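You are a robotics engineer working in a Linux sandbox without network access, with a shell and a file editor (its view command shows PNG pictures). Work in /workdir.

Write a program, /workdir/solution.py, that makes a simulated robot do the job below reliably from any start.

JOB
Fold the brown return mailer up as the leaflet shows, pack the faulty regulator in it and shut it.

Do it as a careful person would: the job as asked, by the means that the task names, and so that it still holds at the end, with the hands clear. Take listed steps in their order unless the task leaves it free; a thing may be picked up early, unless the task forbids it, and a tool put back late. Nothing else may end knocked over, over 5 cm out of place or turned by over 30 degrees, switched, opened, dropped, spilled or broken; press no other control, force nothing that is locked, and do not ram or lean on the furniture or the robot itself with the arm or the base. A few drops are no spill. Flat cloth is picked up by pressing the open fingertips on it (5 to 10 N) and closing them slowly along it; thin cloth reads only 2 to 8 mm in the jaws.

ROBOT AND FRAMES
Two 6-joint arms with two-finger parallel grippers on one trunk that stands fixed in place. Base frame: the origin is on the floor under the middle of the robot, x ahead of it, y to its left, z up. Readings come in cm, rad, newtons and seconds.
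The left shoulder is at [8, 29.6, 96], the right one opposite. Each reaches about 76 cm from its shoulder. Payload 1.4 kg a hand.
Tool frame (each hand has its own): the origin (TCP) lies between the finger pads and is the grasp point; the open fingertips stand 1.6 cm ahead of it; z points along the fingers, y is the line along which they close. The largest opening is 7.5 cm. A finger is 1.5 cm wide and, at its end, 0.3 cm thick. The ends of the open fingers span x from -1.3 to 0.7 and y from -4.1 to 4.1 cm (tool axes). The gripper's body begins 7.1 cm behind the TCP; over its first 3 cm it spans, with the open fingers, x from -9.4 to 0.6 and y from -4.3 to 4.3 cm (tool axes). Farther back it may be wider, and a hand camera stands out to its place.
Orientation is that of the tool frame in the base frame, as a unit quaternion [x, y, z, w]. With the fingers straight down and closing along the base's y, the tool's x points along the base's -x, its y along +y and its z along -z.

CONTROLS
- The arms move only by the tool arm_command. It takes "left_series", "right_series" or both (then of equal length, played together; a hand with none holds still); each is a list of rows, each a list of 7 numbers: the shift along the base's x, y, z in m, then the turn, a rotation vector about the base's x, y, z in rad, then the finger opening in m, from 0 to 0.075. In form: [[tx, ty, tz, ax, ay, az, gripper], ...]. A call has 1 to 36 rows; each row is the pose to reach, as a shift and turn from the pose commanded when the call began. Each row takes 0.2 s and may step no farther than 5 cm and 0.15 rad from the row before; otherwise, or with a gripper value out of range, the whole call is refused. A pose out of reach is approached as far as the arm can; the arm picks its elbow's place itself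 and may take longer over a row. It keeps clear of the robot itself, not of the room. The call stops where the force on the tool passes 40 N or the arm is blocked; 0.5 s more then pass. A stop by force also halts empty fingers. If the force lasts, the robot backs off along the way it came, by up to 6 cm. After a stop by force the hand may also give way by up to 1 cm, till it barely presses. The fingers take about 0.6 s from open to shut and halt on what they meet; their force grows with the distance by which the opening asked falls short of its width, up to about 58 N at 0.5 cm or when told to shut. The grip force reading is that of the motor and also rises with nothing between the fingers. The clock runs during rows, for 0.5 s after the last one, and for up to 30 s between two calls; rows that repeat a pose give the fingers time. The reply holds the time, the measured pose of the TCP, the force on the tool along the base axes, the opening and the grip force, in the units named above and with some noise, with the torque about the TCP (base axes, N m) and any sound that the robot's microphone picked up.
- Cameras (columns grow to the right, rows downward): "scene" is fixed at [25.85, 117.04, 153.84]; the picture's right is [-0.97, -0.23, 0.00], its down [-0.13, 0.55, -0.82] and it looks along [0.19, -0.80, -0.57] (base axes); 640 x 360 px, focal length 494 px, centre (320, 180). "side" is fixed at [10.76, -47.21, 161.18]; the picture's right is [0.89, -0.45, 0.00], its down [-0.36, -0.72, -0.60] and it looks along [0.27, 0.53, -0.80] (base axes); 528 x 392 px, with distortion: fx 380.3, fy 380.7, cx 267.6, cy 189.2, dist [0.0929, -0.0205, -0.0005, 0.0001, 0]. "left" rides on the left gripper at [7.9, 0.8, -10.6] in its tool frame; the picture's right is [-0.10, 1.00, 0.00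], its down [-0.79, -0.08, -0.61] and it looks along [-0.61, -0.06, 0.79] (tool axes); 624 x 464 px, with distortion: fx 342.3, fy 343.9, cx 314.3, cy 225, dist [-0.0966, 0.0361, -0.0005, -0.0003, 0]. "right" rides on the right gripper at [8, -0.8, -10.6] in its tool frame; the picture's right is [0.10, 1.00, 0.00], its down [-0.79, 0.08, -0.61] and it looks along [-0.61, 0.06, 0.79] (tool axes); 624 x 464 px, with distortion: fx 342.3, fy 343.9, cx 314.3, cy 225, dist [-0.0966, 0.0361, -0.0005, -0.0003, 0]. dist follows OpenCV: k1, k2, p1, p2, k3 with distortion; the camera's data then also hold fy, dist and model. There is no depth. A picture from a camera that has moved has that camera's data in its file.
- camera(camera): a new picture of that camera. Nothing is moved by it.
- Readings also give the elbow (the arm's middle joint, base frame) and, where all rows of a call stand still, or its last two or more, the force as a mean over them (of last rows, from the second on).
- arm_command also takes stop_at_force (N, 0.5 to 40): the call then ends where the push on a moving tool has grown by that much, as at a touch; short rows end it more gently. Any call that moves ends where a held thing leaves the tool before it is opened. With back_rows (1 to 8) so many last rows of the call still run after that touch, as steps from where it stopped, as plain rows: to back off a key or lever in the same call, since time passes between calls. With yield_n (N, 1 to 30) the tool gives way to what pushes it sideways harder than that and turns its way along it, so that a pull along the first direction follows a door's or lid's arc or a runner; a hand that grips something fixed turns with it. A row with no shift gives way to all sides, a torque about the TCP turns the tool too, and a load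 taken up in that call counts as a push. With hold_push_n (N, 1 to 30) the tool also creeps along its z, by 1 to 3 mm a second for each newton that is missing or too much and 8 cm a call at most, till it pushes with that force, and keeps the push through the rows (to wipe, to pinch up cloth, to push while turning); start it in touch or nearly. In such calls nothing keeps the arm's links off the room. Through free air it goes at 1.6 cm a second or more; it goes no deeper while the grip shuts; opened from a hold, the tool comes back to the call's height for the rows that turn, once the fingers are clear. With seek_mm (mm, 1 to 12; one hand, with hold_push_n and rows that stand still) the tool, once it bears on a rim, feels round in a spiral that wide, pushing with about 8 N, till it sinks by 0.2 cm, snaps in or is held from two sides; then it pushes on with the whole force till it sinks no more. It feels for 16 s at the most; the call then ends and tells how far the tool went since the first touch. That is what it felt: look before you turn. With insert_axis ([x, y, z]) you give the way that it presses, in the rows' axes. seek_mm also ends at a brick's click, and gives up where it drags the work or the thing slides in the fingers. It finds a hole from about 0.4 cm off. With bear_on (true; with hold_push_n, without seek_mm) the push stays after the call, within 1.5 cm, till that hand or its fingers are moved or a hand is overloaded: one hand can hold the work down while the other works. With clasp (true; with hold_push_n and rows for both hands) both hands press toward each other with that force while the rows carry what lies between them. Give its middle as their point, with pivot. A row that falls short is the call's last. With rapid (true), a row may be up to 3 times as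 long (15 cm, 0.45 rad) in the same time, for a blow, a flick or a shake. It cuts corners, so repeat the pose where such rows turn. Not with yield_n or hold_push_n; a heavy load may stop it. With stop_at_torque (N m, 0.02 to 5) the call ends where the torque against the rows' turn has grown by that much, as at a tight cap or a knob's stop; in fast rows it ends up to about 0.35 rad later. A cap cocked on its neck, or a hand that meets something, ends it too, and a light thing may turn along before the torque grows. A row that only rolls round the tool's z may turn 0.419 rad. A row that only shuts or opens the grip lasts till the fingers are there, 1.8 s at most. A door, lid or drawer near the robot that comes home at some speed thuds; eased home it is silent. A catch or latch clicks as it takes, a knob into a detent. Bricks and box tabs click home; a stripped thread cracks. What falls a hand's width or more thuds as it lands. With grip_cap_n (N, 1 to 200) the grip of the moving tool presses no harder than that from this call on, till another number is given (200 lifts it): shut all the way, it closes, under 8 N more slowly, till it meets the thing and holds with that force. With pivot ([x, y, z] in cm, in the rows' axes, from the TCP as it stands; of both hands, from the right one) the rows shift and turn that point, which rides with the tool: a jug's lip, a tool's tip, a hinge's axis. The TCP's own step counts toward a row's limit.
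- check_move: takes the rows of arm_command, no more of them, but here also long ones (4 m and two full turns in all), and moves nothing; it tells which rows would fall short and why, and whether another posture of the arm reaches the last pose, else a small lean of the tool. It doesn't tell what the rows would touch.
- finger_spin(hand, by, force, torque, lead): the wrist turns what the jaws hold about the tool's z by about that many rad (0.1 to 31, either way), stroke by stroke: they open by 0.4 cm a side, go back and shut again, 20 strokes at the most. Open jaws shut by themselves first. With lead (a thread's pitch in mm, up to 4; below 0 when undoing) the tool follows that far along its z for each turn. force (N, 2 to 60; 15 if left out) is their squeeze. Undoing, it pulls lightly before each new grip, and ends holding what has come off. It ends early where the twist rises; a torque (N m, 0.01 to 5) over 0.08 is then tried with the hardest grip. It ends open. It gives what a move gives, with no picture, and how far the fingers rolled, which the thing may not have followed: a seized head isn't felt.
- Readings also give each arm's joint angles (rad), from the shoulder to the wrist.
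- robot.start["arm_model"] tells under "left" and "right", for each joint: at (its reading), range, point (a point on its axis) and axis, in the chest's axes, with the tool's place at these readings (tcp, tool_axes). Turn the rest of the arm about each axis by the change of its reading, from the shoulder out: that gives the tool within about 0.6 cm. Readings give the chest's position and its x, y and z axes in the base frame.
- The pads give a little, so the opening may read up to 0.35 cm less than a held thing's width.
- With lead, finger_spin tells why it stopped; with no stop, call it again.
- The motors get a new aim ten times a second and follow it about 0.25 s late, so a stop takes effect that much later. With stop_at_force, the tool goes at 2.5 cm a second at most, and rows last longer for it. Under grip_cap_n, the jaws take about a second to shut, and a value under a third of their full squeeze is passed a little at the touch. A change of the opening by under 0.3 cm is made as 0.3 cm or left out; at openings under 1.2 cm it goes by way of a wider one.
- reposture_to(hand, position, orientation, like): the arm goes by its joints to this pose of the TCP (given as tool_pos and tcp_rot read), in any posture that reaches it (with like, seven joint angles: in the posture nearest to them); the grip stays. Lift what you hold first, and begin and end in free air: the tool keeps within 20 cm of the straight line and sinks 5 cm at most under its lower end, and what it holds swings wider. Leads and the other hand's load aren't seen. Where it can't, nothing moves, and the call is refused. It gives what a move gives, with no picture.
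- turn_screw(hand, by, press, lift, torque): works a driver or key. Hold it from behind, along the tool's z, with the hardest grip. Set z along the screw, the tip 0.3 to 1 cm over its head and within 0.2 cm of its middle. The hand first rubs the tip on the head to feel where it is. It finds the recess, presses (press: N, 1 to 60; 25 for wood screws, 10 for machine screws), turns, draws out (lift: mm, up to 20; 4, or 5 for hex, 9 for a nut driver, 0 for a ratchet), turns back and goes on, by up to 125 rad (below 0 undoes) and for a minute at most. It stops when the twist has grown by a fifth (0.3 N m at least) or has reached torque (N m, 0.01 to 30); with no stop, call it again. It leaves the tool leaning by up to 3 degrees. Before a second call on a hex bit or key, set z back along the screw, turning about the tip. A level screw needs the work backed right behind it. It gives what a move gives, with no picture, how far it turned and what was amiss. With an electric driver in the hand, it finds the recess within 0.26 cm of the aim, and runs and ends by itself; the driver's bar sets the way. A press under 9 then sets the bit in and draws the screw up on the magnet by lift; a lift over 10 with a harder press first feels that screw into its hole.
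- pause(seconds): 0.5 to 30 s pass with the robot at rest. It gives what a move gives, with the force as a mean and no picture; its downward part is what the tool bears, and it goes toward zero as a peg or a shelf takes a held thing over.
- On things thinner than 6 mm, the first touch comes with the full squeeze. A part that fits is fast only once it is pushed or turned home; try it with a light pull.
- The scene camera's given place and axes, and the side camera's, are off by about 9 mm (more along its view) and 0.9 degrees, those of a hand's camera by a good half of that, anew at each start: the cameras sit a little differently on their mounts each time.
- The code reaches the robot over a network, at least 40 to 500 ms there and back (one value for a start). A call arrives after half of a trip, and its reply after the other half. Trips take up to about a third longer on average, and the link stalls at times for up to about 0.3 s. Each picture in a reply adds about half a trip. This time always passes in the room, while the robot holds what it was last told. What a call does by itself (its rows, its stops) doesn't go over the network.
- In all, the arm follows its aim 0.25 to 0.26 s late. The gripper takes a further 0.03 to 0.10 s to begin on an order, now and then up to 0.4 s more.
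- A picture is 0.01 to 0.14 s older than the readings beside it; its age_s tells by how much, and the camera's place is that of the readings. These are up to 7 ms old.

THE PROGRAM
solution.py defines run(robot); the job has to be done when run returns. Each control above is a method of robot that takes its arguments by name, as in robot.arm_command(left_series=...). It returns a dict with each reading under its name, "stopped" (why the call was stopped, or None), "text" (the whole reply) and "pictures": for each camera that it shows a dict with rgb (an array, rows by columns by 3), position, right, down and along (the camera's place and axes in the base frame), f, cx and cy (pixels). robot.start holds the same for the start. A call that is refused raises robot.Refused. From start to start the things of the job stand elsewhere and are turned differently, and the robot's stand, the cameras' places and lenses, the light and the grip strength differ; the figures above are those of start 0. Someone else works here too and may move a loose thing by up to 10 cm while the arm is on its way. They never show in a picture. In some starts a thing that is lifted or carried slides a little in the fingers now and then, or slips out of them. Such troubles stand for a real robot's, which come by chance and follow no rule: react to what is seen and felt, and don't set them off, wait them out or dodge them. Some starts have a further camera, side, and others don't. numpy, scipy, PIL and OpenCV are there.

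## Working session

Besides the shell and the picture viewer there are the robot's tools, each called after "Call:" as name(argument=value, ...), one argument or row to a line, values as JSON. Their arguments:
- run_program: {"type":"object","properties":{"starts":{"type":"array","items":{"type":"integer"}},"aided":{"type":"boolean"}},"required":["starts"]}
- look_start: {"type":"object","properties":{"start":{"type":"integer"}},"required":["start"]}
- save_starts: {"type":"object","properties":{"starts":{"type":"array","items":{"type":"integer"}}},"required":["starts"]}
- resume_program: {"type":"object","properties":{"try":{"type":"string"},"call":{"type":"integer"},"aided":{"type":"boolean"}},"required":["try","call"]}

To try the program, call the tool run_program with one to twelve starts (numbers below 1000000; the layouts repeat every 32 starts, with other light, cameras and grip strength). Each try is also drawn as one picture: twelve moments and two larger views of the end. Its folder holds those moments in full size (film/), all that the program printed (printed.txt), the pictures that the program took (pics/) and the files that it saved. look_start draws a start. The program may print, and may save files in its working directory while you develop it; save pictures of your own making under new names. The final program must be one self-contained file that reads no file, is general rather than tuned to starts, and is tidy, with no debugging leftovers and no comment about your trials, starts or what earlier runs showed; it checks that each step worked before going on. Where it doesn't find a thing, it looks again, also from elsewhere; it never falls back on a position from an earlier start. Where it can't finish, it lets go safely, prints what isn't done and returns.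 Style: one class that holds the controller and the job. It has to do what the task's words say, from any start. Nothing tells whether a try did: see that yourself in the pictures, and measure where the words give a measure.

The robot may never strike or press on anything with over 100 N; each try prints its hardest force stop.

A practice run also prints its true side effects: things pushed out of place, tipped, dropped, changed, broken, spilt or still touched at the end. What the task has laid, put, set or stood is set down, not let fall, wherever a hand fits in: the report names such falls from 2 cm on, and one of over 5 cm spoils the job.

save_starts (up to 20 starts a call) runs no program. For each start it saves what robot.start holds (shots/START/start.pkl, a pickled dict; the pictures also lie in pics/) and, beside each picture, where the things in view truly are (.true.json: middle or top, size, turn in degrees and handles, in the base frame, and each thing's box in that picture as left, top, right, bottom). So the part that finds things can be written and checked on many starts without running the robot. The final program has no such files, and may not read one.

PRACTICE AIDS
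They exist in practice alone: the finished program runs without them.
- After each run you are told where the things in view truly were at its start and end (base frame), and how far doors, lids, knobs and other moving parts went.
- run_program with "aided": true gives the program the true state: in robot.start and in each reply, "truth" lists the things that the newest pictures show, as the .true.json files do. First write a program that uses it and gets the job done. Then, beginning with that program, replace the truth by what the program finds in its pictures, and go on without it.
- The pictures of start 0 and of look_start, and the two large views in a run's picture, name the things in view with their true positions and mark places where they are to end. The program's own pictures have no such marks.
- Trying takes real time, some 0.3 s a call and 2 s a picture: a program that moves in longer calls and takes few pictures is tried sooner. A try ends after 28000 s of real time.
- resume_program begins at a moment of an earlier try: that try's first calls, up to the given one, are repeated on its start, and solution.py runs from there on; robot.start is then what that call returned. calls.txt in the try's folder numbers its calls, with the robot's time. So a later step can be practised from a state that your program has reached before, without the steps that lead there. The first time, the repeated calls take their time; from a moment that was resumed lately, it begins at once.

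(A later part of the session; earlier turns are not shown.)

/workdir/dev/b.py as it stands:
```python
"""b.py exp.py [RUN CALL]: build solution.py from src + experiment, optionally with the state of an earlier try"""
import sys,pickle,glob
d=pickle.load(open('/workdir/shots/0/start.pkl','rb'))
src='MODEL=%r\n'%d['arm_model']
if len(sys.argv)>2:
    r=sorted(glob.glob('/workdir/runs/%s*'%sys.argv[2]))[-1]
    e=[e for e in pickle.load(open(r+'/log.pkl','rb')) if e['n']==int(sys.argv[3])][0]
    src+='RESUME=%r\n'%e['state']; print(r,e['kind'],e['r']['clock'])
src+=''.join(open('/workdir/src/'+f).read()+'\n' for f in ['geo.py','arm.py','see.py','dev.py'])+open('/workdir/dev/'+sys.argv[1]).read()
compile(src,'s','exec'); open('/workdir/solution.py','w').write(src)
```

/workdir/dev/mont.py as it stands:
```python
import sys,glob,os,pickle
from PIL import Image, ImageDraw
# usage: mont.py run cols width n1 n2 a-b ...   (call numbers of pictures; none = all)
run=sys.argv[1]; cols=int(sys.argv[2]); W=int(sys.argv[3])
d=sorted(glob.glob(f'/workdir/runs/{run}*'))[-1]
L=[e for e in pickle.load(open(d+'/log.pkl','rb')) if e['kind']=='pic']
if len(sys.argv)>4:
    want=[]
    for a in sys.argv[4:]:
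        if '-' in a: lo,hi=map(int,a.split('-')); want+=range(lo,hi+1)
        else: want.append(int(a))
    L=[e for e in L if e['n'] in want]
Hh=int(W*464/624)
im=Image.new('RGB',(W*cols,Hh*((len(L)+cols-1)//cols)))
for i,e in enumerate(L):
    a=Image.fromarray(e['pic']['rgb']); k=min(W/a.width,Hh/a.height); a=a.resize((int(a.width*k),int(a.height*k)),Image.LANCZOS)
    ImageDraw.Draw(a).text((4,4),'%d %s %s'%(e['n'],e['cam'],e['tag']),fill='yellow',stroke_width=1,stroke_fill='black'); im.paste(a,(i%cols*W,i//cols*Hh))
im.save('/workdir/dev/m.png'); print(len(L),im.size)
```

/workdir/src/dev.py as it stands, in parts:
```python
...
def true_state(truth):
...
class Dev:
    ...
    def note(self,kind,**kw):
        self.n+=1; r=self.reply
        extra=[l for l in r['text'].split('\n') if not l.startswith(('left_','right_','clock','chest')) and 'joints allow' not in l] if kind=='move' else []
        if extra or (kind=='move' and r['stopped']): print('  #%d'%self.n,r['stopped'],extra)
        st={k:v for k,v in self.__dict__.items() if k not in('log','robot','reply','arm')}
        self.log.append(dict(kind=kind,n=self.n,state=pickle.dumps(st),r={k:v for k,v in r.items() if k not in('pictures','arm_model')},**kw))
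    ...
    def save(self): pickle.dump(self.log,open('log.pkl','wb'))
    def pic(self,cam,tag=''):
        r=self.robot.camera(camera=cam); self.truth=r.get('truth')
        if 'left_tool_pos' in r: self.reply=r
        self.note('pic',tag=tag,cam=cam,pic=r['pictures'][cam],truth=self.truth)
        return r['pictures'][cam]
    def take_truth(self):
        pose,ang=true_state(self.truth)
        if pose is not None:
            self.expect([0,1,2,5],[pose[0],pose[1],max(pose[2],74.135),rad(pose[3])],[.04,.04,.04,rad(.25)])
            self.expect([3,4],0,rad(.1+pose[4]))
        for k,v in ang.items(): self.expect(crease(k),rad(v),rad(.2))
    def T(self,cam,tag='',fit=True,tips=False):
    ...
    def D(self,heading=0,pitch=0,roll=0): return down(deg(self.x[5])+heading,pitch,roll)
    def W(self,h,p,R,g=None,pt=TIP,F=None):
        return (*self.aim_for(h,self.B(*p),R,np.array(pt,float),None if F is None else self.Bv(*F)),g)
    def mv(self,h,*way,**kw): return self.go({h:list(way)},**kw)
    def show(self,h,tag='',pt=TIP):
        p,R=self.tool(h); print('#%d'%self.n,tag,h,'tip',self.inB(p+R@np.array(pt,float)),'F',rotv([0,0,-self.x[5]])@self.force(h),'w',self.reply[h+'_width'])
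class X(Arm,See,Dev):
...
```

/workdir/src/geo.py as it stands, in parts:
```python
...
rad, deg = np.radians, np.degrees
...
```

Call:
run_program(
  starts=[3],
  aided=true,
)

```text
start 3: the program ran to its end; ended at 71 s after 45 calls; force stops 0; side effects: rp mailer is still touched; picture: runs/013_start3/film.png
truly, at the start (base frame, cm): brown return mailer middle [47.6, 12.7, 74.1], turned -100.0 degrees; faulty regulator middle [58.3, -19.7, 76.0], turned 89.0 degrees; brown return mailer inside top [48.0, 12.6, 74.3], turned -100.0 degrees; brown return mailer front wall middle [39.5, 14.1, 74.1], turned to 0.0 degrees (shut 90.0, open 0.0); brown return mailer right front ear middle [37.6, 2.8, 74.1], turned to -0.0 degrees (shut 90.0, open 0.0); brown return mailer left front ear middle [41.6, 25.4, 74.1], turned to -0.0 degrees (shut 90.0, open 0.0); brown return mailer right outer wall middle [45.6, 0.8, 74.1], turned to -0.0 degrees (shut 90.0, open 0.0); brown return mailer left outer wall middle [49.7, 24.5, 74.1], turned to -0.0 degrees (shut 90.0, open 0.0); brown return mailer right wall top middle [45.1, -2.1, 74.1], turned to 0.0 degrees (shut 90.0, open 0.0); brown return mailer left wall top middle [50.2, 27.4, 74.1], turned to 0.0 degrees (shut 90.0, open 0.0); brown return mailer right inner wall middle [44.6, -5.0, 74.1], turned to 0.0 degrees (shut 90.0, open 0.0); brown return mailer left inner wall middle [50.7, 30.3, 74.1], turned to 0.0 degrees (shut 90.0, open 0.0); brown return mailer back wall middle [55.8, 11.2, 74.1], turned to -0.0 degrees (shut 90.0, open 0.0); brown return mailer right back ear middle [53.7, 0.0, 74.1], turned to 0.0 degrees (shut 90.0, open 0.0); brown return mailer left back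 ear middle [57.7, 22.6, 74.1], turned to 0.0 degrees (shut 90.0, open 0.0); brown return mailer lid middle [63.9, 9.8, 74.1], turned to -0.0 degrees (shut 90.0, open 0.0)
truly, at the end (base frame, cm): brown return mailer middle [47.8, 12.8, 74.1], turned -100.0 degrees; faulty regulator middle [58.3, -19.7, 76.0], turned 89.0 degrees; brown return mailer inside top [48.1, 12.7, 74.3], turned -100.0 degrees; brown return mailer right front ear middle [37.8, 2.9, 74.2], turned to 0.1 degrees (shut 90.0, open 0.0); brown return mailer left front ear middle [41.6, 25.4, 74.9], turned to 18.1 degrees (shut 90.0, open 0.0); brown return mailer right outer wall middle [45.7, 1.0, 74.2], turned to 0.1 degrees (shut 90.0, open 0.0); brown return mailer front wall middle [39.6, 14.2, 74.2], turned to 0.1 degrees (shut 90.0, open 0.0); brown return mailer right wall top middle [45.2, -2.0, 74.2], turned to -0.0 degrees (shut 90.0, open 0.0); brown return mailer left outer wall middle [49.8, 24.6, 74.2], turned to 0.0 degrees (shut 90.0, open 0.0); brown return mailer right inner wall middle [44.7, -4.8, 74.2], turned to -0.0 degrees (shut 90.0, open 0.0); brown return mailer left wall top middle [50.3, 27.6, 74.2], turned to -0.0 degrees (shut 90.0, open 0.0); brown return mailer right back ear middle [53.9, 0.1, 74.2], turned to 0.0 degrees (shut 90.0, open 0.0); brown return mailer back wall middle [55.9, 11.4, 74.2], turned to -0.0 degrees (shut 90.0, open 0.0); brown return mailer left inner wall middle [50.8, 30.5, 74.2], turned to -0.0 degrees (shut 90.0, open 0.0); brown return mailer left back ear middle [57.7, 22.7, 74.2], turned to -0.0 degrees (shut 90.0, open 0.0); brown return mailer right lid wing middle [62.4, 0.0, 74.2], turned to 0.0 degrees (shut 90.0, open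 0.0)
truly, parts that move: brown return mailer front wall turns from 90 (shut) to 0 (open) degrees: 0 at the start, 0 to 0.1 on the way, 0.1 at the end; brown return mailer right front ear turns from 90 (shut) to 0 (open) degrees: -0 at the start, -0 to 0.1 on the way, 0.1 at the end; brown return mailer left front ear turns from 90 (shut) to 0 (open) degrees: -0 at the start, -0 to 41.6 on the way, 18.1 at the end; brown return mailer right outer wall turns from 90 (shut) to 0 (open) degrees: -0 at the start, -0 to 0.1 on the way, 0.1 at the end; brown return mailer left outer wall turns from 90 (shut) to 0 (open) degrees: -0 at the start, -0 to -0 on the way, 0 at the end; brown return mailer right wall top turns from 90 (shut) to 0 (open) degrees: 0 at the start, 0 to 0 on the way, -0 at the end; brown return mailer left wall top turns from 90 (shut) to 0 (open) degrees: 0 at the start, 0 to 0 on the way, -0 at the end; brown return mailer right inner wall turns from 90 (shut) to 0 (open) degrees: 0 at the start, 0 to 0 on the way, -0 at the end
#1  scene [ 47.6   12.7   74.1  -99.74   0.  ] {} 
#3  left [ 47.6   12.7   74.1  -99.74   0.  ] {} tips True n 227 moved [-0.3   0.4   0.04]
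#5  left [ 47.6   12.7   74.1  -99.74   0.  ] {} tips True n 286 moved [-0.05 -0.02 -0.01]
#7  left [ 47.6   12.7   74.1  -99.74   0.  ] {} n 205 moved [-0.1   0.25 -0.15]
#10  right [ 47.6   12.7   74.1  -99.74   0.  ] {} tips True n 250 moved [-0.31  0.68  0.25]
#12  right [ 47.6   12.7   74.1  -99.74   0.  ] {} tips True n 184 moved [-0.03  0.04  0.05]
#14  right [ 47.6   12.7   74.1  -99.74   0.  ] {} n 167 moved [ 0.03 -0.11 -0.02]
#16  right tip [ 6.27 -4.41 -0.66] F [ 8.96 -3.87 35.5 ] w 0.0
#18  left [ 47.7   12.7   74.1  -99.74   0.  ] {} n 180 moved [ 0.24 -0.22  0.15]
#19  left tip [-13.96  -7.92  -0.05] F [-6.42  3.78  2.  ] w 7.49
#21  left [ 47.7   12.7   74.1  -99.74   0.  ] {'frontearL': 8.8} 
#21 12 left tip [-13.89  -7.98   0.81] F [-4.83 -0.22 -2.3 ] w 7.49
#23  left [ 47.7   12.7   74.1  -99.74   0.  ] {'frontearL': 20.4} 
#23 28 left tip [-13.68  -7.93   1.87] F [-3.82  0.36 -3.9 ] w 7.49
#25  left [ 47.7   12.7   74.1  -99.74   0.  ] {'frontearL': 37.9} 
#25 52 left tip [-12.89  -7.93   3.29] F [-4.22 -2.04 -0.1 ] w 7.49
#27 60 left [ 47.7   12.7   74.1  -99.74   0.  ] {'frontearL': 41.6} 
#27 60 left tip [-12.54  -7.91   3.51] F [-6.44  5.59  1.  ] w 7.49
#29 free left [ 47.7   12.7   74.1  -99.74   0.  ] {'frontearL': 18.1} n 194 moved [-0.04 -0.05  0.05]
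#31 75 left [ 47.7   12.7   74.1  -99.74   0.  ] {'frontearL': 18.1} 
#31 75 left tip [-9.72 -7.95  3.22] F [ 0.08  3.67 -0.8 ] w 7.49
#33 free left [ 47.7   12.7   74.1  -99.74   0.  ] {'frontearL': 18.1} n 201 moved [-0.    0.04  0.04]
#35 90 left [ 47.7   12.8   74.1  -99.74   0.  ] {'frontearL': 18.1} 
#35 90 left tip [-8.8  -7.99  3.21] F [-0.59  0.51  0.2 ] w 7.49
#37 free left [ 47.7   12.8   74.1  -99.74   0.  ] {'frontearL': 18.1} n 197 moved [-0.05  0.    0.04]
#39 105 left [ 47.7   12.8   74.1  -99.74   0.  ] {'frontearL': 18.1} 
#39 105 left tip [-7.99 -8.03  3.4 ] F [-0.07  0.39 -0.7 ] w 7.49
#41 free left [ 47.7   12.8   74.1  -99.74   0.  ] {'frontearL': 18.1} n 193 moved [-0.03  0.04  0.02]
#43 120 left [ 47.7   12.8   74.1  -99.74   0.  ] {'frontearL': 18.1} 
#43 120 left tip [-7.53 -8.    3.34] F [-6.11 -3.99  2.9 ] w 7.45
#45 free left [ 47.8   12.8   74.1  -99.74   0.  ] {'frontearL': 18.1} n 190 moved [ 0.02  0.05 -0.03]
```

```bash
cd /workdir; cat > dev/f3.py <<'E'
def run(robot):
    c=X(robot)
    try:
        h='left'; R=c.D(90,10,-38)
        c.mv(h,c.W(h,(-16,-7.9,5),R,0),c.W(h,(-16,-7.9,.5),R,0)); c.T(h)
        c.mv(h,c.W(h,(-13.3,-7.9,.3),R,0),step=1); c.T(h,fit=False); c.show(h)
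        a0=10
        for a1 in (60,80,100,115,130):
            pol=lambda a,r:(-9-r*np.cos(rad(a))-.4*np.sin(rad(a)),-7.9,r*np.sin(rad(a))-.4*np.cos(rad(a))+.135)
            c.mv(h,*[c.W(h,pol(a,4),R,0,F=1.5*np.array([np.sin(rad(a)),0,np.cos(rad(a))])) for a in np.arange(a0+10,a1+.1,5)]); c.T(h,a1,fit=False); c.show(h,a1)
            a0=a1-45
            c.mv(h,*[c.W(h,pol(a,4),R,0) for a in np.arange(a1,a0-.1,-15)]); c.T(h,'free'); c.show(h)
        c.reply=c.robot.pause(seconds=20); c.note('move'); c.T(h,'later')
    finally: c.save()
E
python3 dev/b.py f3.py 013 29
```

```text
/workdir/runs/013_start3 pic 50.2
```

Call:
resume_program(
  try="013_start3",
  call=29,
  aided=true,
)

```text
start 3: the program ran to its end; ended at 110 s after 26 calls; force stops 0; side effects: rp mailer is still touched; rp mailer left front ear is still touched; picture: runs/014_start3/film.png
truly, at the start (base frame, cm): brown return mailer middle [47.6, 12.7, 74.1], turned -100.0 degrees; faulty regulator middle [58.3, -19.7, 76.0], turned 89.0 degrees; brown return mailer inside top [48.0, 12.6, 74.3], turned -100.0 degrees; brown return mailer front wall middle [39.5, 14.1, 74.1], turned to 0.0 degrees (shut 90.0, open 0.0); brown return mailer right front ear middle [37.6, 2.8, 74.1], turned to -0.0 degrees (shut 90.0, open 0.0); brown return mailer left front ear middle [41.6, 25.4, 74.1], turned to -0.0 degrees (shut 90.0, open 0.0); brown return mailer right outer wall middle [45.6, 0.8, 74.1], turned to -0.0 degrees (shut 90.0, open 0.0); brown return mailer left outer wall middle [49.7, 24.5, 74.1], turned to -0.0 degrees (shut 90.0, open 0.0); brown return mailer right wall top middle [45.1, -2.1, 74.1], turned to 0.0 degrees (shut 90.0, open 0.0);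 brown return mailer left wall top middle [50.2, 27.4, 74.1], turned to 0.0 degrees (shut 90.0, open 0.0); brown return mailer right inner wall middle [44.6, -5.0, 74.1], turned to 0.0 degrees (shut 90.0, open 0.0); brown return mailer left inner wall middle [50.7, 30.3, 74.1], turned to 0.0 degrees (shut 90.0, open 0.0); brown return mailer back wall middle [55.8, 11.2, 74.1], turned to -0.0 degrees (shut 90.0, open 0.0); brown return mailer right back ear middle [53.7, 0.0, 74.1], turned to 0.0 degrees (shut 90.0, open 0.0); brown return mailer left back ear middle [57.7, 22.6, 74.1], turned to 0.0 degrees (shut 90.0, open 0.0); brown return mailer lid middle [63.9, 9.8, 74.1], turned to -0.0 degrees (shut 90.0, open 0.0)
truly, at the end (base frame, cm): brown return mailer middle [47.9, 13.0, 74.1], turned -100.0 degrees; faulty regulator middle [58.3, -19.7, 76.0], turned 89.0 degrees; brown return mailer inside top [48.3, 12.9, 74.3], turned -100.0 degrees; brown return mailer left front ear middle [41.3, 23.4, 76.6], turned to 86.3 degrees (shut 90.0, open 0.0); brown return mailer right front ear middle [37.9, 3.1, 74.2], turned to 0.1 degrees (shut 90.0, open 0.0); brown return mailer right outer wall middle [45.9, 1.2, 74.2], turned to 0.1 degrees (shut 90.0, open 0.0); brown return mailer front wall middle [39.7, 14.4, 74.2], turned to 0.2 degrees (shut 90.0, open 0.0); brown return mailer left outer wall middle [49.9, 24.8, 74.2], turned to 0.0 degrees (shut 90.0, open 0.0); brown return mailer right wall top middle [45.4, -1.8, 74.2], turned to -0.0 degrees (shut 90.0, open 0.0); brown return mailer left wall top middle [50.4, 27.8, 74.2], turned to -0.0 degrees (shut 90.0, open 0.0); brown return mailer left inner wall middle [50.9, 30.7, 74.2], turned to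 -0.0 degrees (shut 90.0, open 0.0); brown return mailer right inner wall middle [44.9, -4.7, 74.2], turned to -0.0 degrees (shut 90.0, open 0.0); brown return mailer right back ear middle [54.0, 0.3, 74.1], turned to 0.0 degrees (shut 90.0, open 0.0); brown return mailer back wall middle [56.1, 11.6, 74.2], turned to -0.0 degrees (shut 90.0, open 0.0); brown return mailer left back ear middle [57.8, 22.9, 74.2], turned to -0.0 degrees (shut 90.0, open 0.0); brown return mailer right lid wing middle [62.5, 0.2, 74.2], turned to 0.0 degrees (shut 90.0, open 0.0)
truly, parts that move: brown return mailer front wall turns from 90 (shut) to 0 (open) degrees: 0 at the start, 0 to 0.5 on the way, 0.2 at the end; brown return mailer right front ear turns from 90 (shut) to 0 (open) degrees: -0 at the start, -0 to 0.1 on the way, 0.1 at the end; brown return mailer left front ear turns from 90 (shut) to 0 (open) degrees: -0 at the start, -0 to 130.8 on the way, 86.3 at the end; brown return mailer right outer wall turns from 90 (shut) to 0 (open) degrees: -0 at the start, -0 to 0.1 on the way, 0.1 at the end; brown return mailer left outer wall turns from 90 (shut) to 0 (open) degrees: -0 at the start, -0 to -0 on the way, 0 at the end; brown return mailer right wall top turns from 90 (shut) to 0 (open) degrees: 0 at the start, 0 to 0 on the way, -0 at the end; brown return mailer left wall top turns from 90 (shut) to 0 (open) degrees: 0 at the start, 0 to 0 on the way, -0 at the end; brown return mailer right inner wall turns from 90 (shut) to 0 (open) degrees: 0 at the start, 0 to 0 on the way, -0 at the end
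#31  left [ 47.7   12.7   74.1  -99.74   0.  ] {'frontearL': 18.1} n 163 moved [ 0.3  -0.34  0.62]
#33  left [ 47.7   12.7   74.1  -99.74   0.  ] {'frontearL': 18.2} 
#33  left tip [-13.48  -8.07   0.42] F [-4.66  5.29 -2.5 ] w 0.0
#35 60 left [ 47.7   12.8   74.1  -99.74   0.  ] {'frontearL': 58.0} 
#35 60 left tip [-11.18  -7.87   3.34] F [-3.42  3.98 -2.7 ] w 0.0
#37 free left [ 47.7   12.8   74.1  -99.74   0.  ] {'frontearL': 29.9} n 162 moved [-0.   -0.1   0.09]
#37  left tip [-12.87  -7.92   0.73] F [ 2.84 -4.3   1.9 ] w 0.0
#39 80 left [ 47.7   12.8   74.1  -99.74   0.  ] {'frontearL': 76.2} 
#39 80 left tip [-10.05  -7.96   3.95] F [-0.62 -0.51 -1.  ] w 0.0
#41 free left [ 47.7   12.8   74.1  -99.74   0.  ] {'frontearL': 40.8} n 184 moved [ 0.05 -0.04  0.08]
#41  left tip [-12.66  -7.7    2.18] F [ 2.39 -4.57  0.8 ] w 0.0
#43 100 left [ 47.8   12.8   74.1  -99.74   0.  ] {'frontearL': 99.0} 
#43 100 left tip [-8.55 -8.11  4.22] F [-2.52  4.03 -2.9 ] w 0.0
#45 free left [ 47.8   12.8   74.1  -99.74   0.  ] {'frontearL': 57.4} n 203 moved [ 0.07 -0.04  0.07]
#45  left tip [-11.61  -7.71   3.4 ] F [ 1.79 -2.23  1.  ] w 0.0
#47 115 left [ 47.8   12.9   74.1  -99.74   0.  ] {'frontearL': 115.8} 
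#47 115 left tip [-7.45 -8.    3.88] F [-1.94  2.41  0.2 ] w 0.0
#49 free left [ 47.8   12.9   74.1  -99.74   0.  ] {'frontearL': 69.8} n 207 moved [0.01 0.05 0.04]
#49  left tip [-10.76  -7.74   3.86] F [ 2.51 -4.04  2.6 ] w 0.0
#51 130 left [ 47.8   12.9   74.1  -99.74   0.  ] {'frontearL': 130.8} 
#51 130 left tip [-6.57 -7.94  3.49] F [-2.41  5.17 -2.1 ] w 0.0
#53 free left [ 47.8   12.9   74.1  -99.74   0.  ] {'frontearL': 85.1} n 210 moved [-0.02  0.05  0.03]
#53  left tip [-9.77 -7.87  4.13] F [ 0.94 -2.58 -0.1 ] w 0.0
#55 later left [ 47.9   13.    74.1  -99.74   0.  ] {'frontearL': 86.3} n 210 moved [0.04 0.   0.04]
```

```bash
cd /workdir; python3 dev/mont.py 014 3 520 31 35 41 43 47 49 51 53 55
```

```text
9 (1560, 1158)
```

View /workdir/dev/m.png

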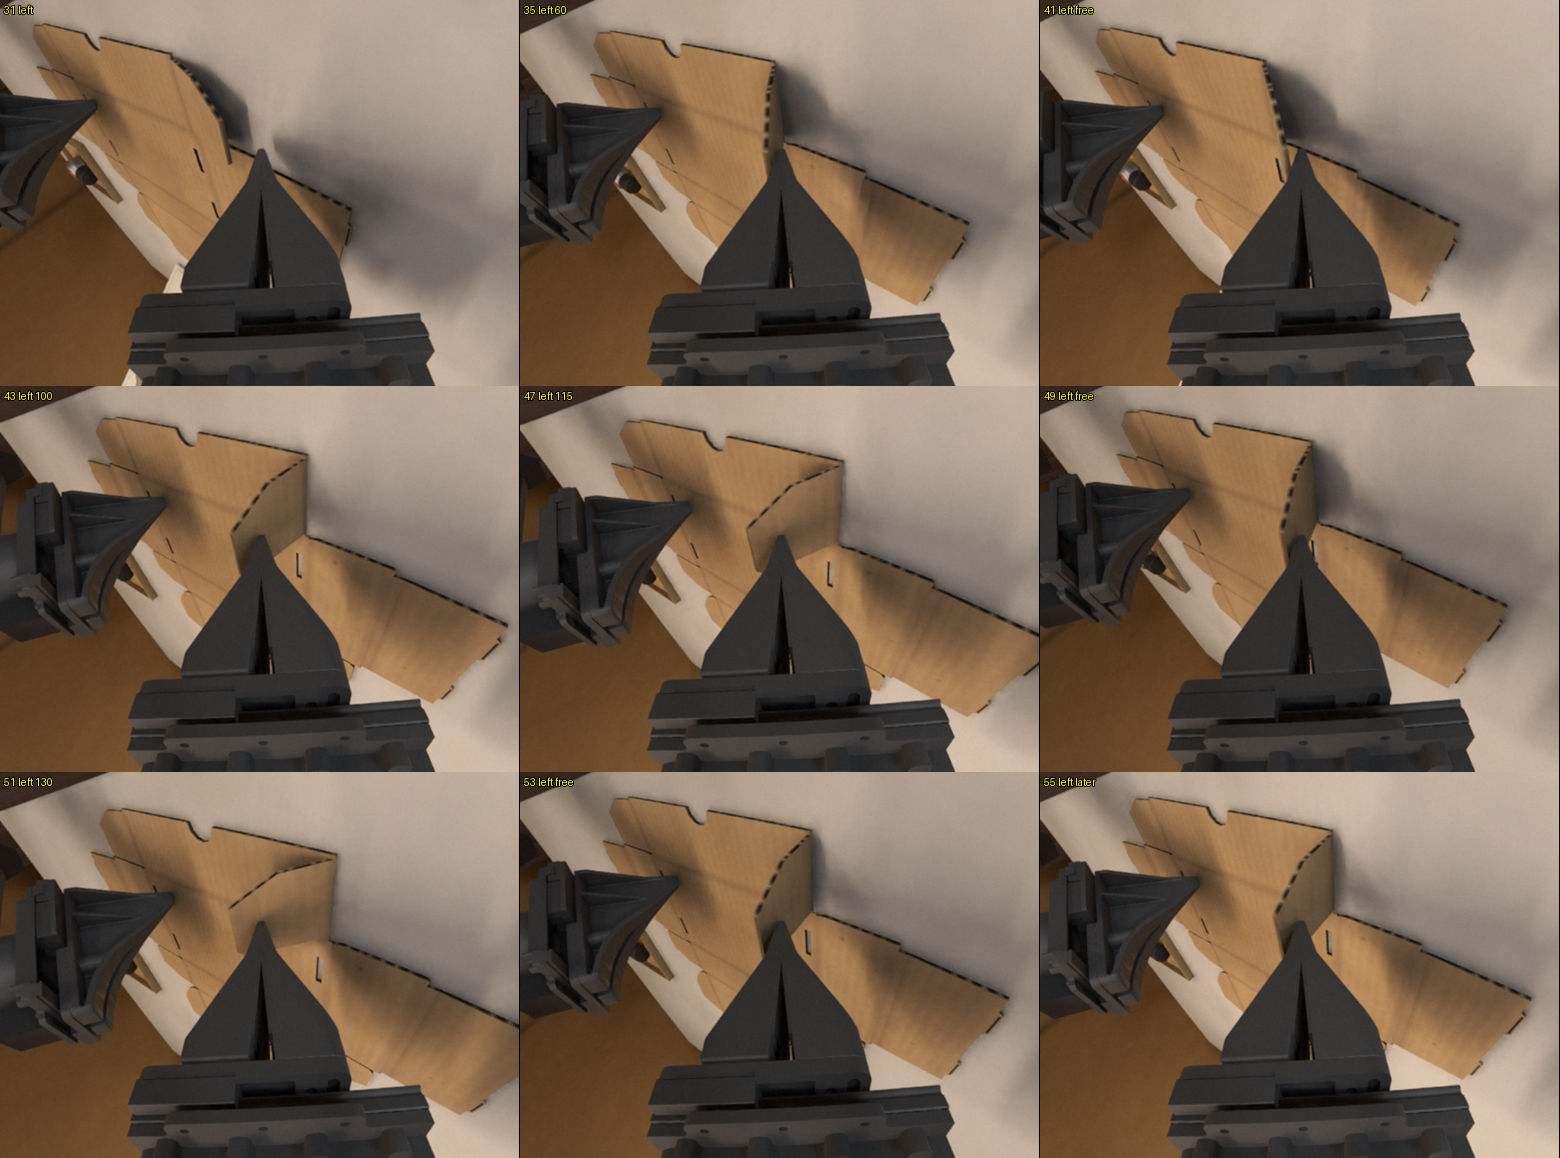

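```bash
cd /workdir; cat > dev/f4.py <<'E'
def run(robot):
    c=X(robot)
    try:
        h='left'; R=c.D(90,10,-38)
        pol=lambda a,r:(-9-r*np.cos(rad(a))-.4*np.sin(rad(a)),-7.9,r*np.sin(rad(a))-.4*np.cos(rad(a))+.135)
        c.mv(h,c.W(h,pol(45,4),R,0)); c.T(h,'free')
        c.reply=c.robot.pause(seconds=20); c.note('move'); c.T(h,'later')
        R2=c.D(90,10,-10)
        for a1 in (145,160,175):
            c.mv(h,*[c.W(h,pol(a,4),R if a<90 else R2,0,F=1.5*np.array([np.sin(rad(a)),0,np.cos(rad(a))])) for a in np.arange(a1-90,a1+.1,10)]); c.T(h,a1,fit=False); c.show(h,a1)
            c.mv(h,*[c.W(h,pol(a,4),R if a<90 else R2,0) for a in np.arange(a1,a1-90.1,-15)]); c.T(h,'free'); c.show(h)
        c.reply=c.robot.pause(seconds=30); c.note('move'); c.T(h,'later')
    finally: c.save()
E
python3 dev/b.py f4.py 014 55
```

```text
/workdir/runs/014_start3 pic 109.2
```

Call:
resume_program(
  try="014_start3",
  call=55,
  aided=true,
)

```text
start 3: the program ran to its end; ended at 190 s after 18 calls; force stops 0; side effects: rp mailer is still touched; picture: runs/015_start3/film.png
truly, at the start (base frame, cm): brown return mailer middle [47.6, 12.7, 74.1], turned -100.0 degrees; faulty regulator middle [58.3, -19.7, 76.0], turned 89.0 degrees; brown return mailer inside top [48.0, 12.6, 74.3], turned -100.0 degrees; brown return mailer front wall middle [39.5, 14.1, 74.1], turned to 0.0 degrees (shut 90.0, open 0.0); brown return mailer right front ear middle [37.6, 2.8, 74.1], turned to -0.0 degrees (shut 90.0, open 0.0); brown return mailer left front ear middle [41.6, 25.4, 74.1], turned to -0.0 degrees (shut 90.0, open 0.0); brown return mailer right outer wall middle [45.6, 0.8, 74.1], turned to -0.0 degrees (shut 90.0, open 0.0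); brown return mailer left outer wall middle [49.7, 24.5, 74.1], turned to -0.0 degrees (shut 90.0, open 0.0); brown return mailer right wall top middle [45.1, -2.1, 74.1], turned to 0.0 degrees (shut 90.0, open 0.0); brown return mailer left wall top middle [50.2, 27.4, 74.1], turned to 0.0 degrees (shut 90.0, open 0.0); brown return mailer right inner wall middle [44.6, -5.0, 74.1], turned to 0.0 degrees (shut 90.0, open 0.0); brown return mailer left inner wall middle [50.7, 30.3, 74.1], turned to 0.0 degrees (shut 90.0, open 0.0); brown return mailer back wall middle [55.8, 11.2, 74.1], turned to -0.0 degrees (shut 90.0, open 0.0); brown return mailer right back ear middle [53.7, 0.0, 74.1], turned to 0.0 degrees (shut 90.0, open 0.0); brown return mailer left back ear middle [57.7, 22.6, 74.1], turned to 0.0 degrees (shut 90.0, open 0.0); brown return mailer lid middle [63.9, 9.8, 74.1], turned to -0.0 degrees (shut 90.0, open 0.0)
truly, at the end (base frame, cm): brown return mailer middle [48.1, 13.3, 74.1], turned -99.0 degrees; faulty regulator middle [58.3, -19.7, 76.0], turned 89.0 degrees; brown return mailer inside top [48.5, 13.2, 74.3], turned -99.0 degrees; brown return mailer left front ear middle [41.4, 23.2, 76.6], turned to 96.4 degrees (shut 90.0, open 0.0); brown return mailer right front ear middle [38.1, 3.3, 74.2], turned to 0.1 degrees (shut 90.0, open 0.0); brown return mailer right outer wall middle [46.1, 1.5, 74.2], turned to 0.2 degrees (shut 90.0, open 0.0); brown return mailer front wall middle [39.9, 14.6, 74.2], turned to 0.1 degrees (shut 90.0, open 0.0); brown return mailer left outer wall middle [50.0, 25.1, 74.2], turned to 0.0 degrees (shut 90.0, open 0.0); brown return mailer right wall top middle [45.6, -1.5, 74.2], turned to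 -0.0 degrees (shut 90.0, open 0.0); brown return mailer left wall top middle [50.5, 28.1, 74.2], turned to -0.0 degrees (shut 90.0, open 0.0); brown return mailer left inner wall middle [51.0, 31.0, 74.2], turned to -0.0 degrees (shut 90.0, open 0.0); brown return mailer right inner wall middle [45.1, -4.4, 74.2], turned to -0.0 degrees (shut 90.0, open 0.0); brown return mailer right back ear middle [54.2, 0.6, 74.1], turned to 0.0 degrees (shut 90.0, open 0.0); brown return mailer back wall middle [56.3, 11.9, 74.2], turned to -0.0 degrees (shut 90.0, open 0.0); brown return mailer left back ear middle [58.0, 23.2, 74.2], turned to -0.0 degrees (shut 90.0, open 0.0); brown return mailer right lid wing middle [62.7, 0.6, 74.2], turned to 0.0 degrees (shut 90.0, open 0.0)
truly, parts that move: brown return mailer front wall turns from 90 (shut) to 0 (open) degrees: 0 at the start, 0 to 0.5 on the way, 0.1 at the end; brown return mailer right front ear turns from 90 (shut) to 0 (open) degrees: -0 at the start, -0 to 0.1 on the way, 0.1 at the end; brown return mailer left front ear turns from 90 (shut) to 0 (open) degrees: -0 at the start, -0 to 172 on the way, 96.4 at the end; brown return mailer right outer wall turns from 90 (shut) to 0 (open) degrees: -0 at the start, -0 to 0.2 on the way, 0.2 at the end; brown return mailer left outer wall turns from 90 (shut) to 0 (open) degrees: -0 at the start, -0 to -0 on the way, 0 at the end; brown return mailer right wall top turns from 90 (shut) to 0 (open) degrees: 0 at the start, 0 to 0 on the way, -0 at the end; brown return mailer left wall top turns from 90 (shut) to 0 (open) degrees: 0 at the start, 0 to 0 on the way, -0 at the end; brown return mailer right inner wall turns from 90 (shut) to 0 (open) degrees: 0 at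 the start, 0 to 0 on the way, -0 at the end
#57 free left [ 47.9   13.    74.1  -99.74   0.  ] {'frontearL': 70.0} n 208 moved [ 0.13 -0.09  0.11]
#59 later left [ 47.9   13.1   74.1  -99.74   0.  ] {'frontearL': 70.0} n 207 moved [ 0.01 -0.02  0.03]
#61 145 left [ 47.9   13.1   74.1  -99.74   0.  ] {'frontearL': 143.2} 
#61 145 left tip [-5.82 -7.95  2.93] F [-1.74  0.11  2.1 ] w 0.0
#63 free left [ 47.9   13.1   74.1  -99.74   0.  ] {'frontearL': 78.2} n 212 moved [-0.03 -0.1   0.04]
#63  left tip [-11.54  -7.76   3.26] F [ 3.93 -5.32  1.9 ] w 0.0
#65 160 left [ 48.    13.1   74.1  -99.74   0.  ] {'frontearL': 158.5} 
#65 160 left tip [-5.23 -8.    2.05] F [-2.57  0.17  2.4 ] w 0.0
#67 free left [ 48.    13.1   74.1  -99.74   0.  ] {'frontearL': 87.6} n 210 moved [ 0.06 -0.03  0.04]
#67  left tip [-10.67  -7.77   3.8 ] F [ 2.36 -4.37  1.9 ] w 0.0
#69 175 left [ 48.    13.2   74.1  -99.74   0.  ] {'frontearL': 172.0} 
#69 175 left tip [-4.96 -8.07  1.2 ] F [-1.12  1.23  7.1 ] w 0.0
#71 free left [ 48.    13.2   74.1  -99.74   0.  ] {'frontearL': 96.4} n 209 moved [0.01 0.07 0.04]
#71  left tip [-10.    -7.72   4.24] F [ 2.59 -4.53  1.2 ] w 0.0
#73 later left [ 48.1   13.3   74.1  -99.18   0.  ] {'frontearL': 96.4} n 211 moved [ 0.01 -0.01  0.03]
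```

```bash
cd /workdir
cat > dev/f5.py <<'E'
def run(robot):
    c=X(robot)
    try:
        R=c.D(-20,10,-25)
        c.mv('left',c.W('left',(-3,3,3),R,0),c.W('left',(-3,3,.27),R,0,F=(0,0,-3)),c.W('left',(-3,3,.27),R,0,F=(0,0,-30)),step=1); c.show('left')
        h='right'
        for tilt,pitch in [(8,15),(16,15),(25,15),(35,15),(16,0),(25,0),(16,30),(25,30)]:
            R=c.D(0,pitch,tilt); pt=(0.5,-3.75,1.6)
            c.mv(h,c.W(h,(-3,-12.3,3),R,7.5,pt),c.W(h,(-3,-12.3,1),R,7.5,pt)); c.T(h)
            for N in (10,16):
                c.mv(h,c.W(h,(-3,-12.3,2),R,7.5,pt),c.W(h,(-3,-12,0),R,7.5,pt,(0,0,-3)),c.W(h,(-3,-11.2,0),R,7.5,pt,(0,0,-3)),c.W(h,(-3,-10.95,0),R,7.5,pt,(0,N,-3)),step=.7); c.show(h,'',pt)
                way=[]
                for a in (5,10,15,21):
                    t=rad(a); way.append(c.W(h,(-3,-5.645-5.3*np.cos(t),5.3*np.sin(t)),R,7.5,pt,(0,N,2)))
                c.mv(h,*way); c.pic(h); an=true_state(c.truth)[1]; c.show(h,'=== %s %s %s -> %s'%(tilt,pitch,N,an['front']),pt); c.take_truth()
    finally: c.save()
E
python3 dev/b.py f5.py 012 17
```

```text
/workdir/runs/012_start21 move 23.6
```

Call:
resume_program(
  try="012_start21",
  call=17,
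  aided=true,
)

```text
start 21: the program ran to its end; ended at 133 s after 65 calls; force stops 2, the hardest at 40 N; side effects: rp mailer is still touched; picture: runs/016_start21/film.png
truly, at the start (base frame, cm): brown return mailer middle [44.0, 16.5, 74.1], turned -2.0 degrees; faulty regulator middle [47.3, -27.8, 76.0], turned 5.0 degrees; brown return mailer inside top [44.0, 16.9, 74.3], turned -2.0 degrees; brown return mailer left front ear middle [32.3, 8.6, 74.1], turned to -0.0 degrees (shut 90.0, open 0.0); brown return mailer front wall middle [43.8, 8.2, 74.1], turned to 0.0 degrees (shut 90.0, open 0.0); brown return mailer left lid wing middle [34.3, 33.3, 74.1], turned to 0.0 degrees (shut 90.0, open 0.0); regulator tray middle [46.9, -27.8, 74.7], turned 5.0 degrees; brown return mailer left outer wall middle [32.0, 16.8, 74.1], turned to -0.0 degrees (shut 90.0, open 0.0); brown return mailer left wall top middle [29.0, 16.9, 74.1], turned to 0.0 degrees (shut 90.0, open 0.0); brown return mailer tuck flap middle [44.6, 40.7, 74.1], turned to -0.0 degrees (shut 90.0, open 0.0); brown return mailer left inner wall middle [26.1, 17.0, 74.1], turned to 0.0 degrees (shut 90.0, open 0.0); brown return mailer left back ear middle [32.8, 25.0, 74.1], turned to 0.0 degrees (shut 90.0, open 0.0); brown return mailer right front ear middle [55.2, 8.0, 74.1], turned to -0.0 degrees (shut 90.0, open 0.0); brown return mailer lid middle [44.4, 32.9, 74.1], turned to -0.0 degrees (shut 90.0, open 0.0); brown return mailer back wall middle [44.2, 24.8, 74.1], turned to -0.0 degrees (shut 90.0, open 0.0); brown return mailer right outer wall middle [56.0, 16.2, 74.1], turned to -0.0 degrees (shut 90.0, open 0.0)
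truly, at the end (base frame, cm): brown return mailer middle [45.2, 26.0, 74.1], turned 3.0 degrees; faulty regulator middle [47.3, -27.8, 76.0], turned 5.0 degrees; brown return mailer inside top [45.1, 26.4, 74.3], turned 3.0 degrees; brown return mailer front wall middle [45.6, 17.8, 74.4], turned to 6.0 degrees (shut 90.0, open 0.0); brown return mailer left front ear middle [34.2, 17.2, 74.4], turned to -0.0 degrees (shut 90.0, open 0.0); brown return mailer left outer wall middle [33.2, 25.3, 74.2], turned to 0.1 degrees (shut 90.0, open 0.0); brown return mailer left wall top middle [30.2, 25.2, 74.2], turned to -0.0 degrees (shut 90.0, open 0.0); brown return mailer back wall middle [44.7, 34.3, 74.2], turned to -0.0 degrees (shut 90.0, open 0.0); brown return mailer left back ear middle [33.3, 33.5, 74.2], turned to 0.1 degrees (shut 90.0, open 0.0); brown return mailer left inner wall middle [27.3, 25.0, 74.2], turned to -0.0 degrees (shut 90.0, open 0.0); brown return mailer right front ear middle [57.0, 18.5, 74.4], turned to 0.0 degrees (shut 90.0, open 0.0); brown return mailer right outer wall middle [57.1, 26.7, 74.2], turned to 0.1 degrees (shut 90.0, open 0.0); brown return mailer right wall top middle [60.1, 26.8, 74.2], turned to 0.0 degrees (shut 90.0, open 0.0); brown return mailer right back ear middle [56.1, 34.8, 74.2], turned to 0.1 degrees (shut 90.0, open 0.0); brown return mailer lid middle [44.2, 42.4, 74.2], turned to 0.0 degrees (shut 90.0, open 0.0); brown return mailer left lid wing middle [34.1, 42.0, 74.2], turned to 0.0 degrees (shut 90.0, open 0.0)
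truly, parts that move: brown return mailer left front ear turns from 90 (shut) to 0 (open) degrees: -0 at the start, -0 to -0 on the way, -0 at the end; brown return mailer front wall turns from 90 (shut) to 0 (open) degrees: 0 at the start, 0 to 18.4 on the way, 6 at the end; brown return mailer left lid wing turns from 90 (shut) to 0 (open) degrees: 0 at the start, 0 to 0 on the way, 0 at the end; brown return mailer left outer wall turns from 90 (shut) to 0 (open) degrees: -0 at the start, -0 to 0.3 on the way, 0.1 at the end; brown return mailer left wall top turns from 90 (shut) to 0 (open) degrees: 0 at the start, 0 to 0 on the way, -0 at the end; brown return mailer tuck flap turns from 90 (shut) to 0 (open) degrees: -0 at the start, -0 to -0 on the way, -0 at the end; brown return mailer left inner wall turns from 90 (shut) to 0 (open) degrees: 0 at the start, 0 to 0 on the way, -0 at the end; brown return mailer left back ear turns from 90 (shut) to 0 (open) degrees: 0 at the start, 0 to 0.1 on the way, 0.1 at the end
the hardest at 40 N']
#61  right tip [-2.99 -9.83  0.24] F [ 0.95 -4.39  5.7 ] w 7.5
  #62 None ['stops so far: 2, the hardest at 40 N']
#63 === 25 0 10 -> 18.4 right tip [-2.83 -9.26  2.01] F [11.34  5.13 -5.9 ] w 7.5
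  #64 None ['stops so far: 2, the hardest at 40 N']
#64  right tip [-2.98 -8.53  0.54] F [ 8.85  2.85 -2.1 ] w 7.46
  #65 None ['stops so far: 2, the hardest at 40 N']
#66 === 25 0 16 -> 5.3 right tip [-3.5  -8.86  2.02] F [ -8.13 -13.06  -7.8 ] w 7.43
  #67 None ['stops so far: 2, the hardest at 40 N']
#68  right [44.6 23.6 74.2 -0.5  0. ] {'front': 5.3} n 105 moved [-0.04  0.02 -0.02]
  #69 None ['stops so far: 2, the hardest at 40 N']
#69  right tip [ -3.55 -10.93   0.31] F [ -5.05 -13.56   7.6 ] w 7.5
  #70 None ['stops so far: 2, the hardest at 40 N']
#71 === 16 30 10 -> 5.5 right tip [ -3.79 -10.18   1.7 ] F [ 0.47 -6.4  -6.5 ] w 7.43
  #72 None ['stops so far: 2, the hardest at 40 N']
#72  right tip [ -3.81 -10.25   0.44] F [ -6.29 -20.76   5.  ] w 7.44
  #73 None ['right hand out of reach, approached as far as the arm can: row 1 (row 1: the arm would meet the other arm; short by 1.5 cm and 0.035 rad)', 'stops so far: 2, the hardest at 40 N']
#74 === 16 30 16 -> 5.5 right tip [ -3.8  -10.19   0.47] F [ 2.96 -6.27  5.8 ] w 7.45
  #75 None ['stops so far: 2, the hardest at 40 N']
#76  right [44.7  24.4  74.1   1.15  0.  ] {'front': 11.9} n 124 moved [ 0.   -0.28 -0.26]
  #77 None ['right hand out of reach, approached as far as the arm can: row 14 (row 14: the arm would meet the other arm; short by 0.9 cm and 0.035 rad)', 'stops so far: 2, the hardest at 40 N']
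#77  right tip [-3.1  -9.18  0.14] F [ -4.45 -20.33  16.1 ] w 7.39
  #78 None ['right hand out of reach, approached as far as the arm can: row 1 (row 1: the arm would meet the other arm; short by 1.5 cm and 0.052 rad)', 'stops so far: 2, the hardest at 40 N']
#79 === 25 30 10 -> 6.0 right tip [-3.11 -9.17  0.14] F [ -9.47 -27.54  15.5 ] w 7.39
  #80 None ['right hand out of reach, approached as far as the arm can: row 13 (row 13: the arm would meet the other arm; short by 0.7 cm and 0.017 rad)', 'stops so far: 2, the hardest at 40 N']
#80  right tip [ -3.75 -10.41   0.12] F [-12.61 -28.01  15.5 ] w 7.39
  #81 None ['right hand out of reach, approached as far as the arm can: row 1 (row 1: the arm would meet the other arm; short by 2.0 cm and 0.052 rad)', 'stops so far: 2, the hardest at 40 N']
#82 === 25 30 16 -> 6.0 right tip [ -3.74 -10.41   0.12] F [-12.32 -28.22  15.1 ] w 7.39
```

```bash
cd /workdir; cat runs/016*/printed.txt | cut -c1-150
```

```text
#18  left tip [-3.1   3.43 -0.15] F [ 0.77  0.92 23.9 ] w 0.0
#20  right [44.  16.5 74.1 -1.5  0. ] {} n 98 moved [-0.18  0.    0.02]
#21  right tip [ -3.29 -10.59   0.26] F [ -7.64 -13.91   4.4 ] w 7.5
#23 === 8 15 10 -> -0.0 right tip [-2.58 -7.83  2.36] F [ 0.77  1.02 -2.8 ] w 7.5
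#24  right tip [ -3.36 -10.32   0.36] F [ 4.26 -6.09  1.8 ] w 7.5
#26 === 8 15 16 -> 15.9 right tip [ -3.29 -10.11   1.96] F [ -2.22 -14.36  -4.6 ] w 7.5
#28  right [44.  16.5 74.1 -1.5  0. ] {} n 105 moved [0.01 0.04 0.02]
#29  right tip [ -3.17 -10.49   0.33] F [ 4.45 -1.78  5.9 ] w 7.5
#31 === 16 15 10 -> 0.8 right tip [-2.55 -7.84  2.69] F [ 1.86  1.55 -3.2 ] w 7.5
#32  right tip [ -3.41 -10.27   0.37] F [ -5.38 -15.81   3.6 ] w 7.5
#34 === 16 15 16 -> 17.4 right tip [ -3.36 -10.     2.03] F [ -1.65 -12.34  -3.8 ] w 7.5
#36  right [44.   16.6  74.1  -1.15  0.  ] {'front': 1.5} n 115 moved [ 0.09 -0.01  0.04]
#37  right tip [ -3.21 -10.57   0.35] F [ 2.4  -4.34  4.1 ] w 7.5
#39 === 25 15 10 -> 3.0 right tip [-2.48 -7.92  3.18] F [ 1.99  0.45 -2.4 ] w 7.5
#40  right tip [ -3.35 -10.35   0.38] F [ -2.72 -14.26   4.1 ] w 7.5
#42 === 25 15 16 -> 17.5 right tip [ -3.3  -10.08   1.93] F [ -0.66 -11.92  -4.5 ] w 7.5
#44  right [44.   16.6  74.1  -1.15  0.  ] {'front': 2.4} n 151 moved [-0.03  0.02  0.02]
  #45 stopped in row 13 (right hand): the force on the tool passed its limit at 40 N (the readings are from after the stop); the commanded pose is now
#45  right tip [ -3.23 -12.36   0.23] F [ 0.15 -2.3   3.9 ] w 7.5
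  #46 None ['stops so far: 1, the hardest at 40 N']
#47 === 35 15 10 -> 2.4 right tip [-2.56 -7.59  3.54] F [ 0.21 -0.6  -2.7 ] w 7.5
  #48 stopped in row 18 (right hand): the force on the tool passed its limit at 40 N (the readings are from after the stop); the commanded pose is now
#48  right tip [ -3.66 -11.3    0.27] F [-2.18 -0.94  1.9 ] w 7.49
  #49 None ['stops so far: 2, the hardest at 40 N']
#50 === 35 15 16 -> 2.4 right tip [-2.39 -6.48  4.64] F [-2.37 -1.55 -1.8 ] w 7.5
  #51 None ['stops so far: 2, the hardest at 40 N']
#52  right [43.9  16.6  74.1  -1.15  0.  ] {'front': 2.4} n 104 moved [-0.03  0.12 -0.07]
  #53 None ['stops so far: 2, the hardest at 40 N']
#53  right tip [ -3.11 -10.21   0.19] F [ -6.88 -11.14   2.2 ] w 7.5
  #54 None ['stops so far: 2, the hardest at 40 N']
#55 === 16 0 10 -> 10.3 right tip [-2.96 -9.76  1.78] F [ 1.11 -5.38 -3.6 ] w 7.5
  #56 None ['stops so far: 2, the hardest at 40 N']
#56  right tip [-2.26 -6.47  1.06] F [-7.1 -5.9  0.2] w 7.5
  #57 None ['stops so far: 2, the hardest at 40 N']
#58 === 16 0 16 -> 3.7 right tip [-2.32 -5.95  2.96] F [-0.2 -0.6 -2.1] w 7.5
  #59 None ['stops so far: 2, the hardest at 40 N']
#60  right [44.5  20.8  74.1  -0.57  0.  ] {'front': 3.7} n 113 moved [ 0.   -0.13 -0.09]
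  #61 None ['stops so far: 2, the hardest at 40 N']
#61  right tip [-2.99 -9.83  0.24] F [ 0.95 -4.39  5.7 ] w 7.5
  #62 None ['stops so far: 2, the hardest at 40 N']
#63 === 25 0 10 -> 18.4 right tip [-2.83 -9.26  2.01] F [11.34  5.13 -5.9 ] w 7.5
  #64 None ['stops so far: 2, the hardest at 40 N']
#64  right tip [-2.98 -8.53  0.54] F [ 8.85  2.85 -2.1 ] w 7.46
  #65 None ['stops so far: 2, the hardest at 40 N']
#66 === 25 0 16 -> 5.3 right tip [-3.5  -8.86  2.02] F [ -8.13 -13.06  -7.8 ] w 7.43
  #67 None ['stops so far: 2, the hardest at 40 N']
#68  right [44.6 23.6 74.2 -0.5  0. ] {'front': 5.3} n 105 moved [-0.04  0.02 -0.02]
  #69 None ['stops so far: 2, the hardest at 40 N']
#69  right tip [ -3.55 -10.93   0.31] F [ -5.05 -13.56   7.6 ] w 7.5
  #70 None ['stops so far: 2, the hardest at 40 N']
#71 === 16 30 10 -> 5.5 right tip [ -3.79 -10.18   1.7 ] F [ 0.47 -6.4  -6.5 ] w 7.43
  #72 None ['stops so far: 2, the hardest at 40 N']
#72  right tip [ -3.81 -10.25   0.44] F [ -6.29 -20.76   5.  ] w 7.44
  #73 None ['right hand out of reach, approached as far as the arm can: row 1 (row 1: the arm would meet the other arm; short by 1.5 cm and 0.035 rad)
#74 === 16 30 16 -> 5.5 right tip [ -3.8  -10.19   0.47] F [ 2.96 -6.27  5.8 ] w 7.45
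  #75 None ['stops so far: 2, the hardest at 40 N']
#76  right [44.7  24.4  74.1   1.15  0.  ] {'front': 11.9} n 124 moved [ 0.   -0.28 -0.26]
  #77 None ['right hand out of reach, approached as far as the arm can: row 14 (row 14: the arm would meet the other arm; short by 0.9 cm and 0.035 ra
#77  right tip [-3.1  -9.18  0.14] F [ -4.45 -20.33  16.1 ] w 7.39
  #78 None ['right hand out of reach, approached as far as the arm can: row 1 (row 1: the arm would meet the other arm; short by 1.5 cm and 0.052 rad)
#79 === 25 30 10 -> 6.0 right tip [-3.11 -9.17  0.14] F [ -9.47 -27.54  15.5 ] w 7.39
  #80 None ['right hand out of reach, approached as far as the arm can: row 13 (row 13: the arm would meet the other arm; short by 0.7 cm and 0.017 ra
#80  right tip [ -3.75 -10.41   0.12] F [-12.61 -28.01  15.5 ] w 7.39
  #81 None ['right hand out of reach, approached as far as the arm can: row 1 (row 1: the arm would meet the other arm; short by 2.0 cm and 0.052 rad)
#82 === 25 30 16 -> 6.0 right tip [ -3.74 -10.41   0.12] F [-12.32 -28.22  15.1 ] w 7.39
```

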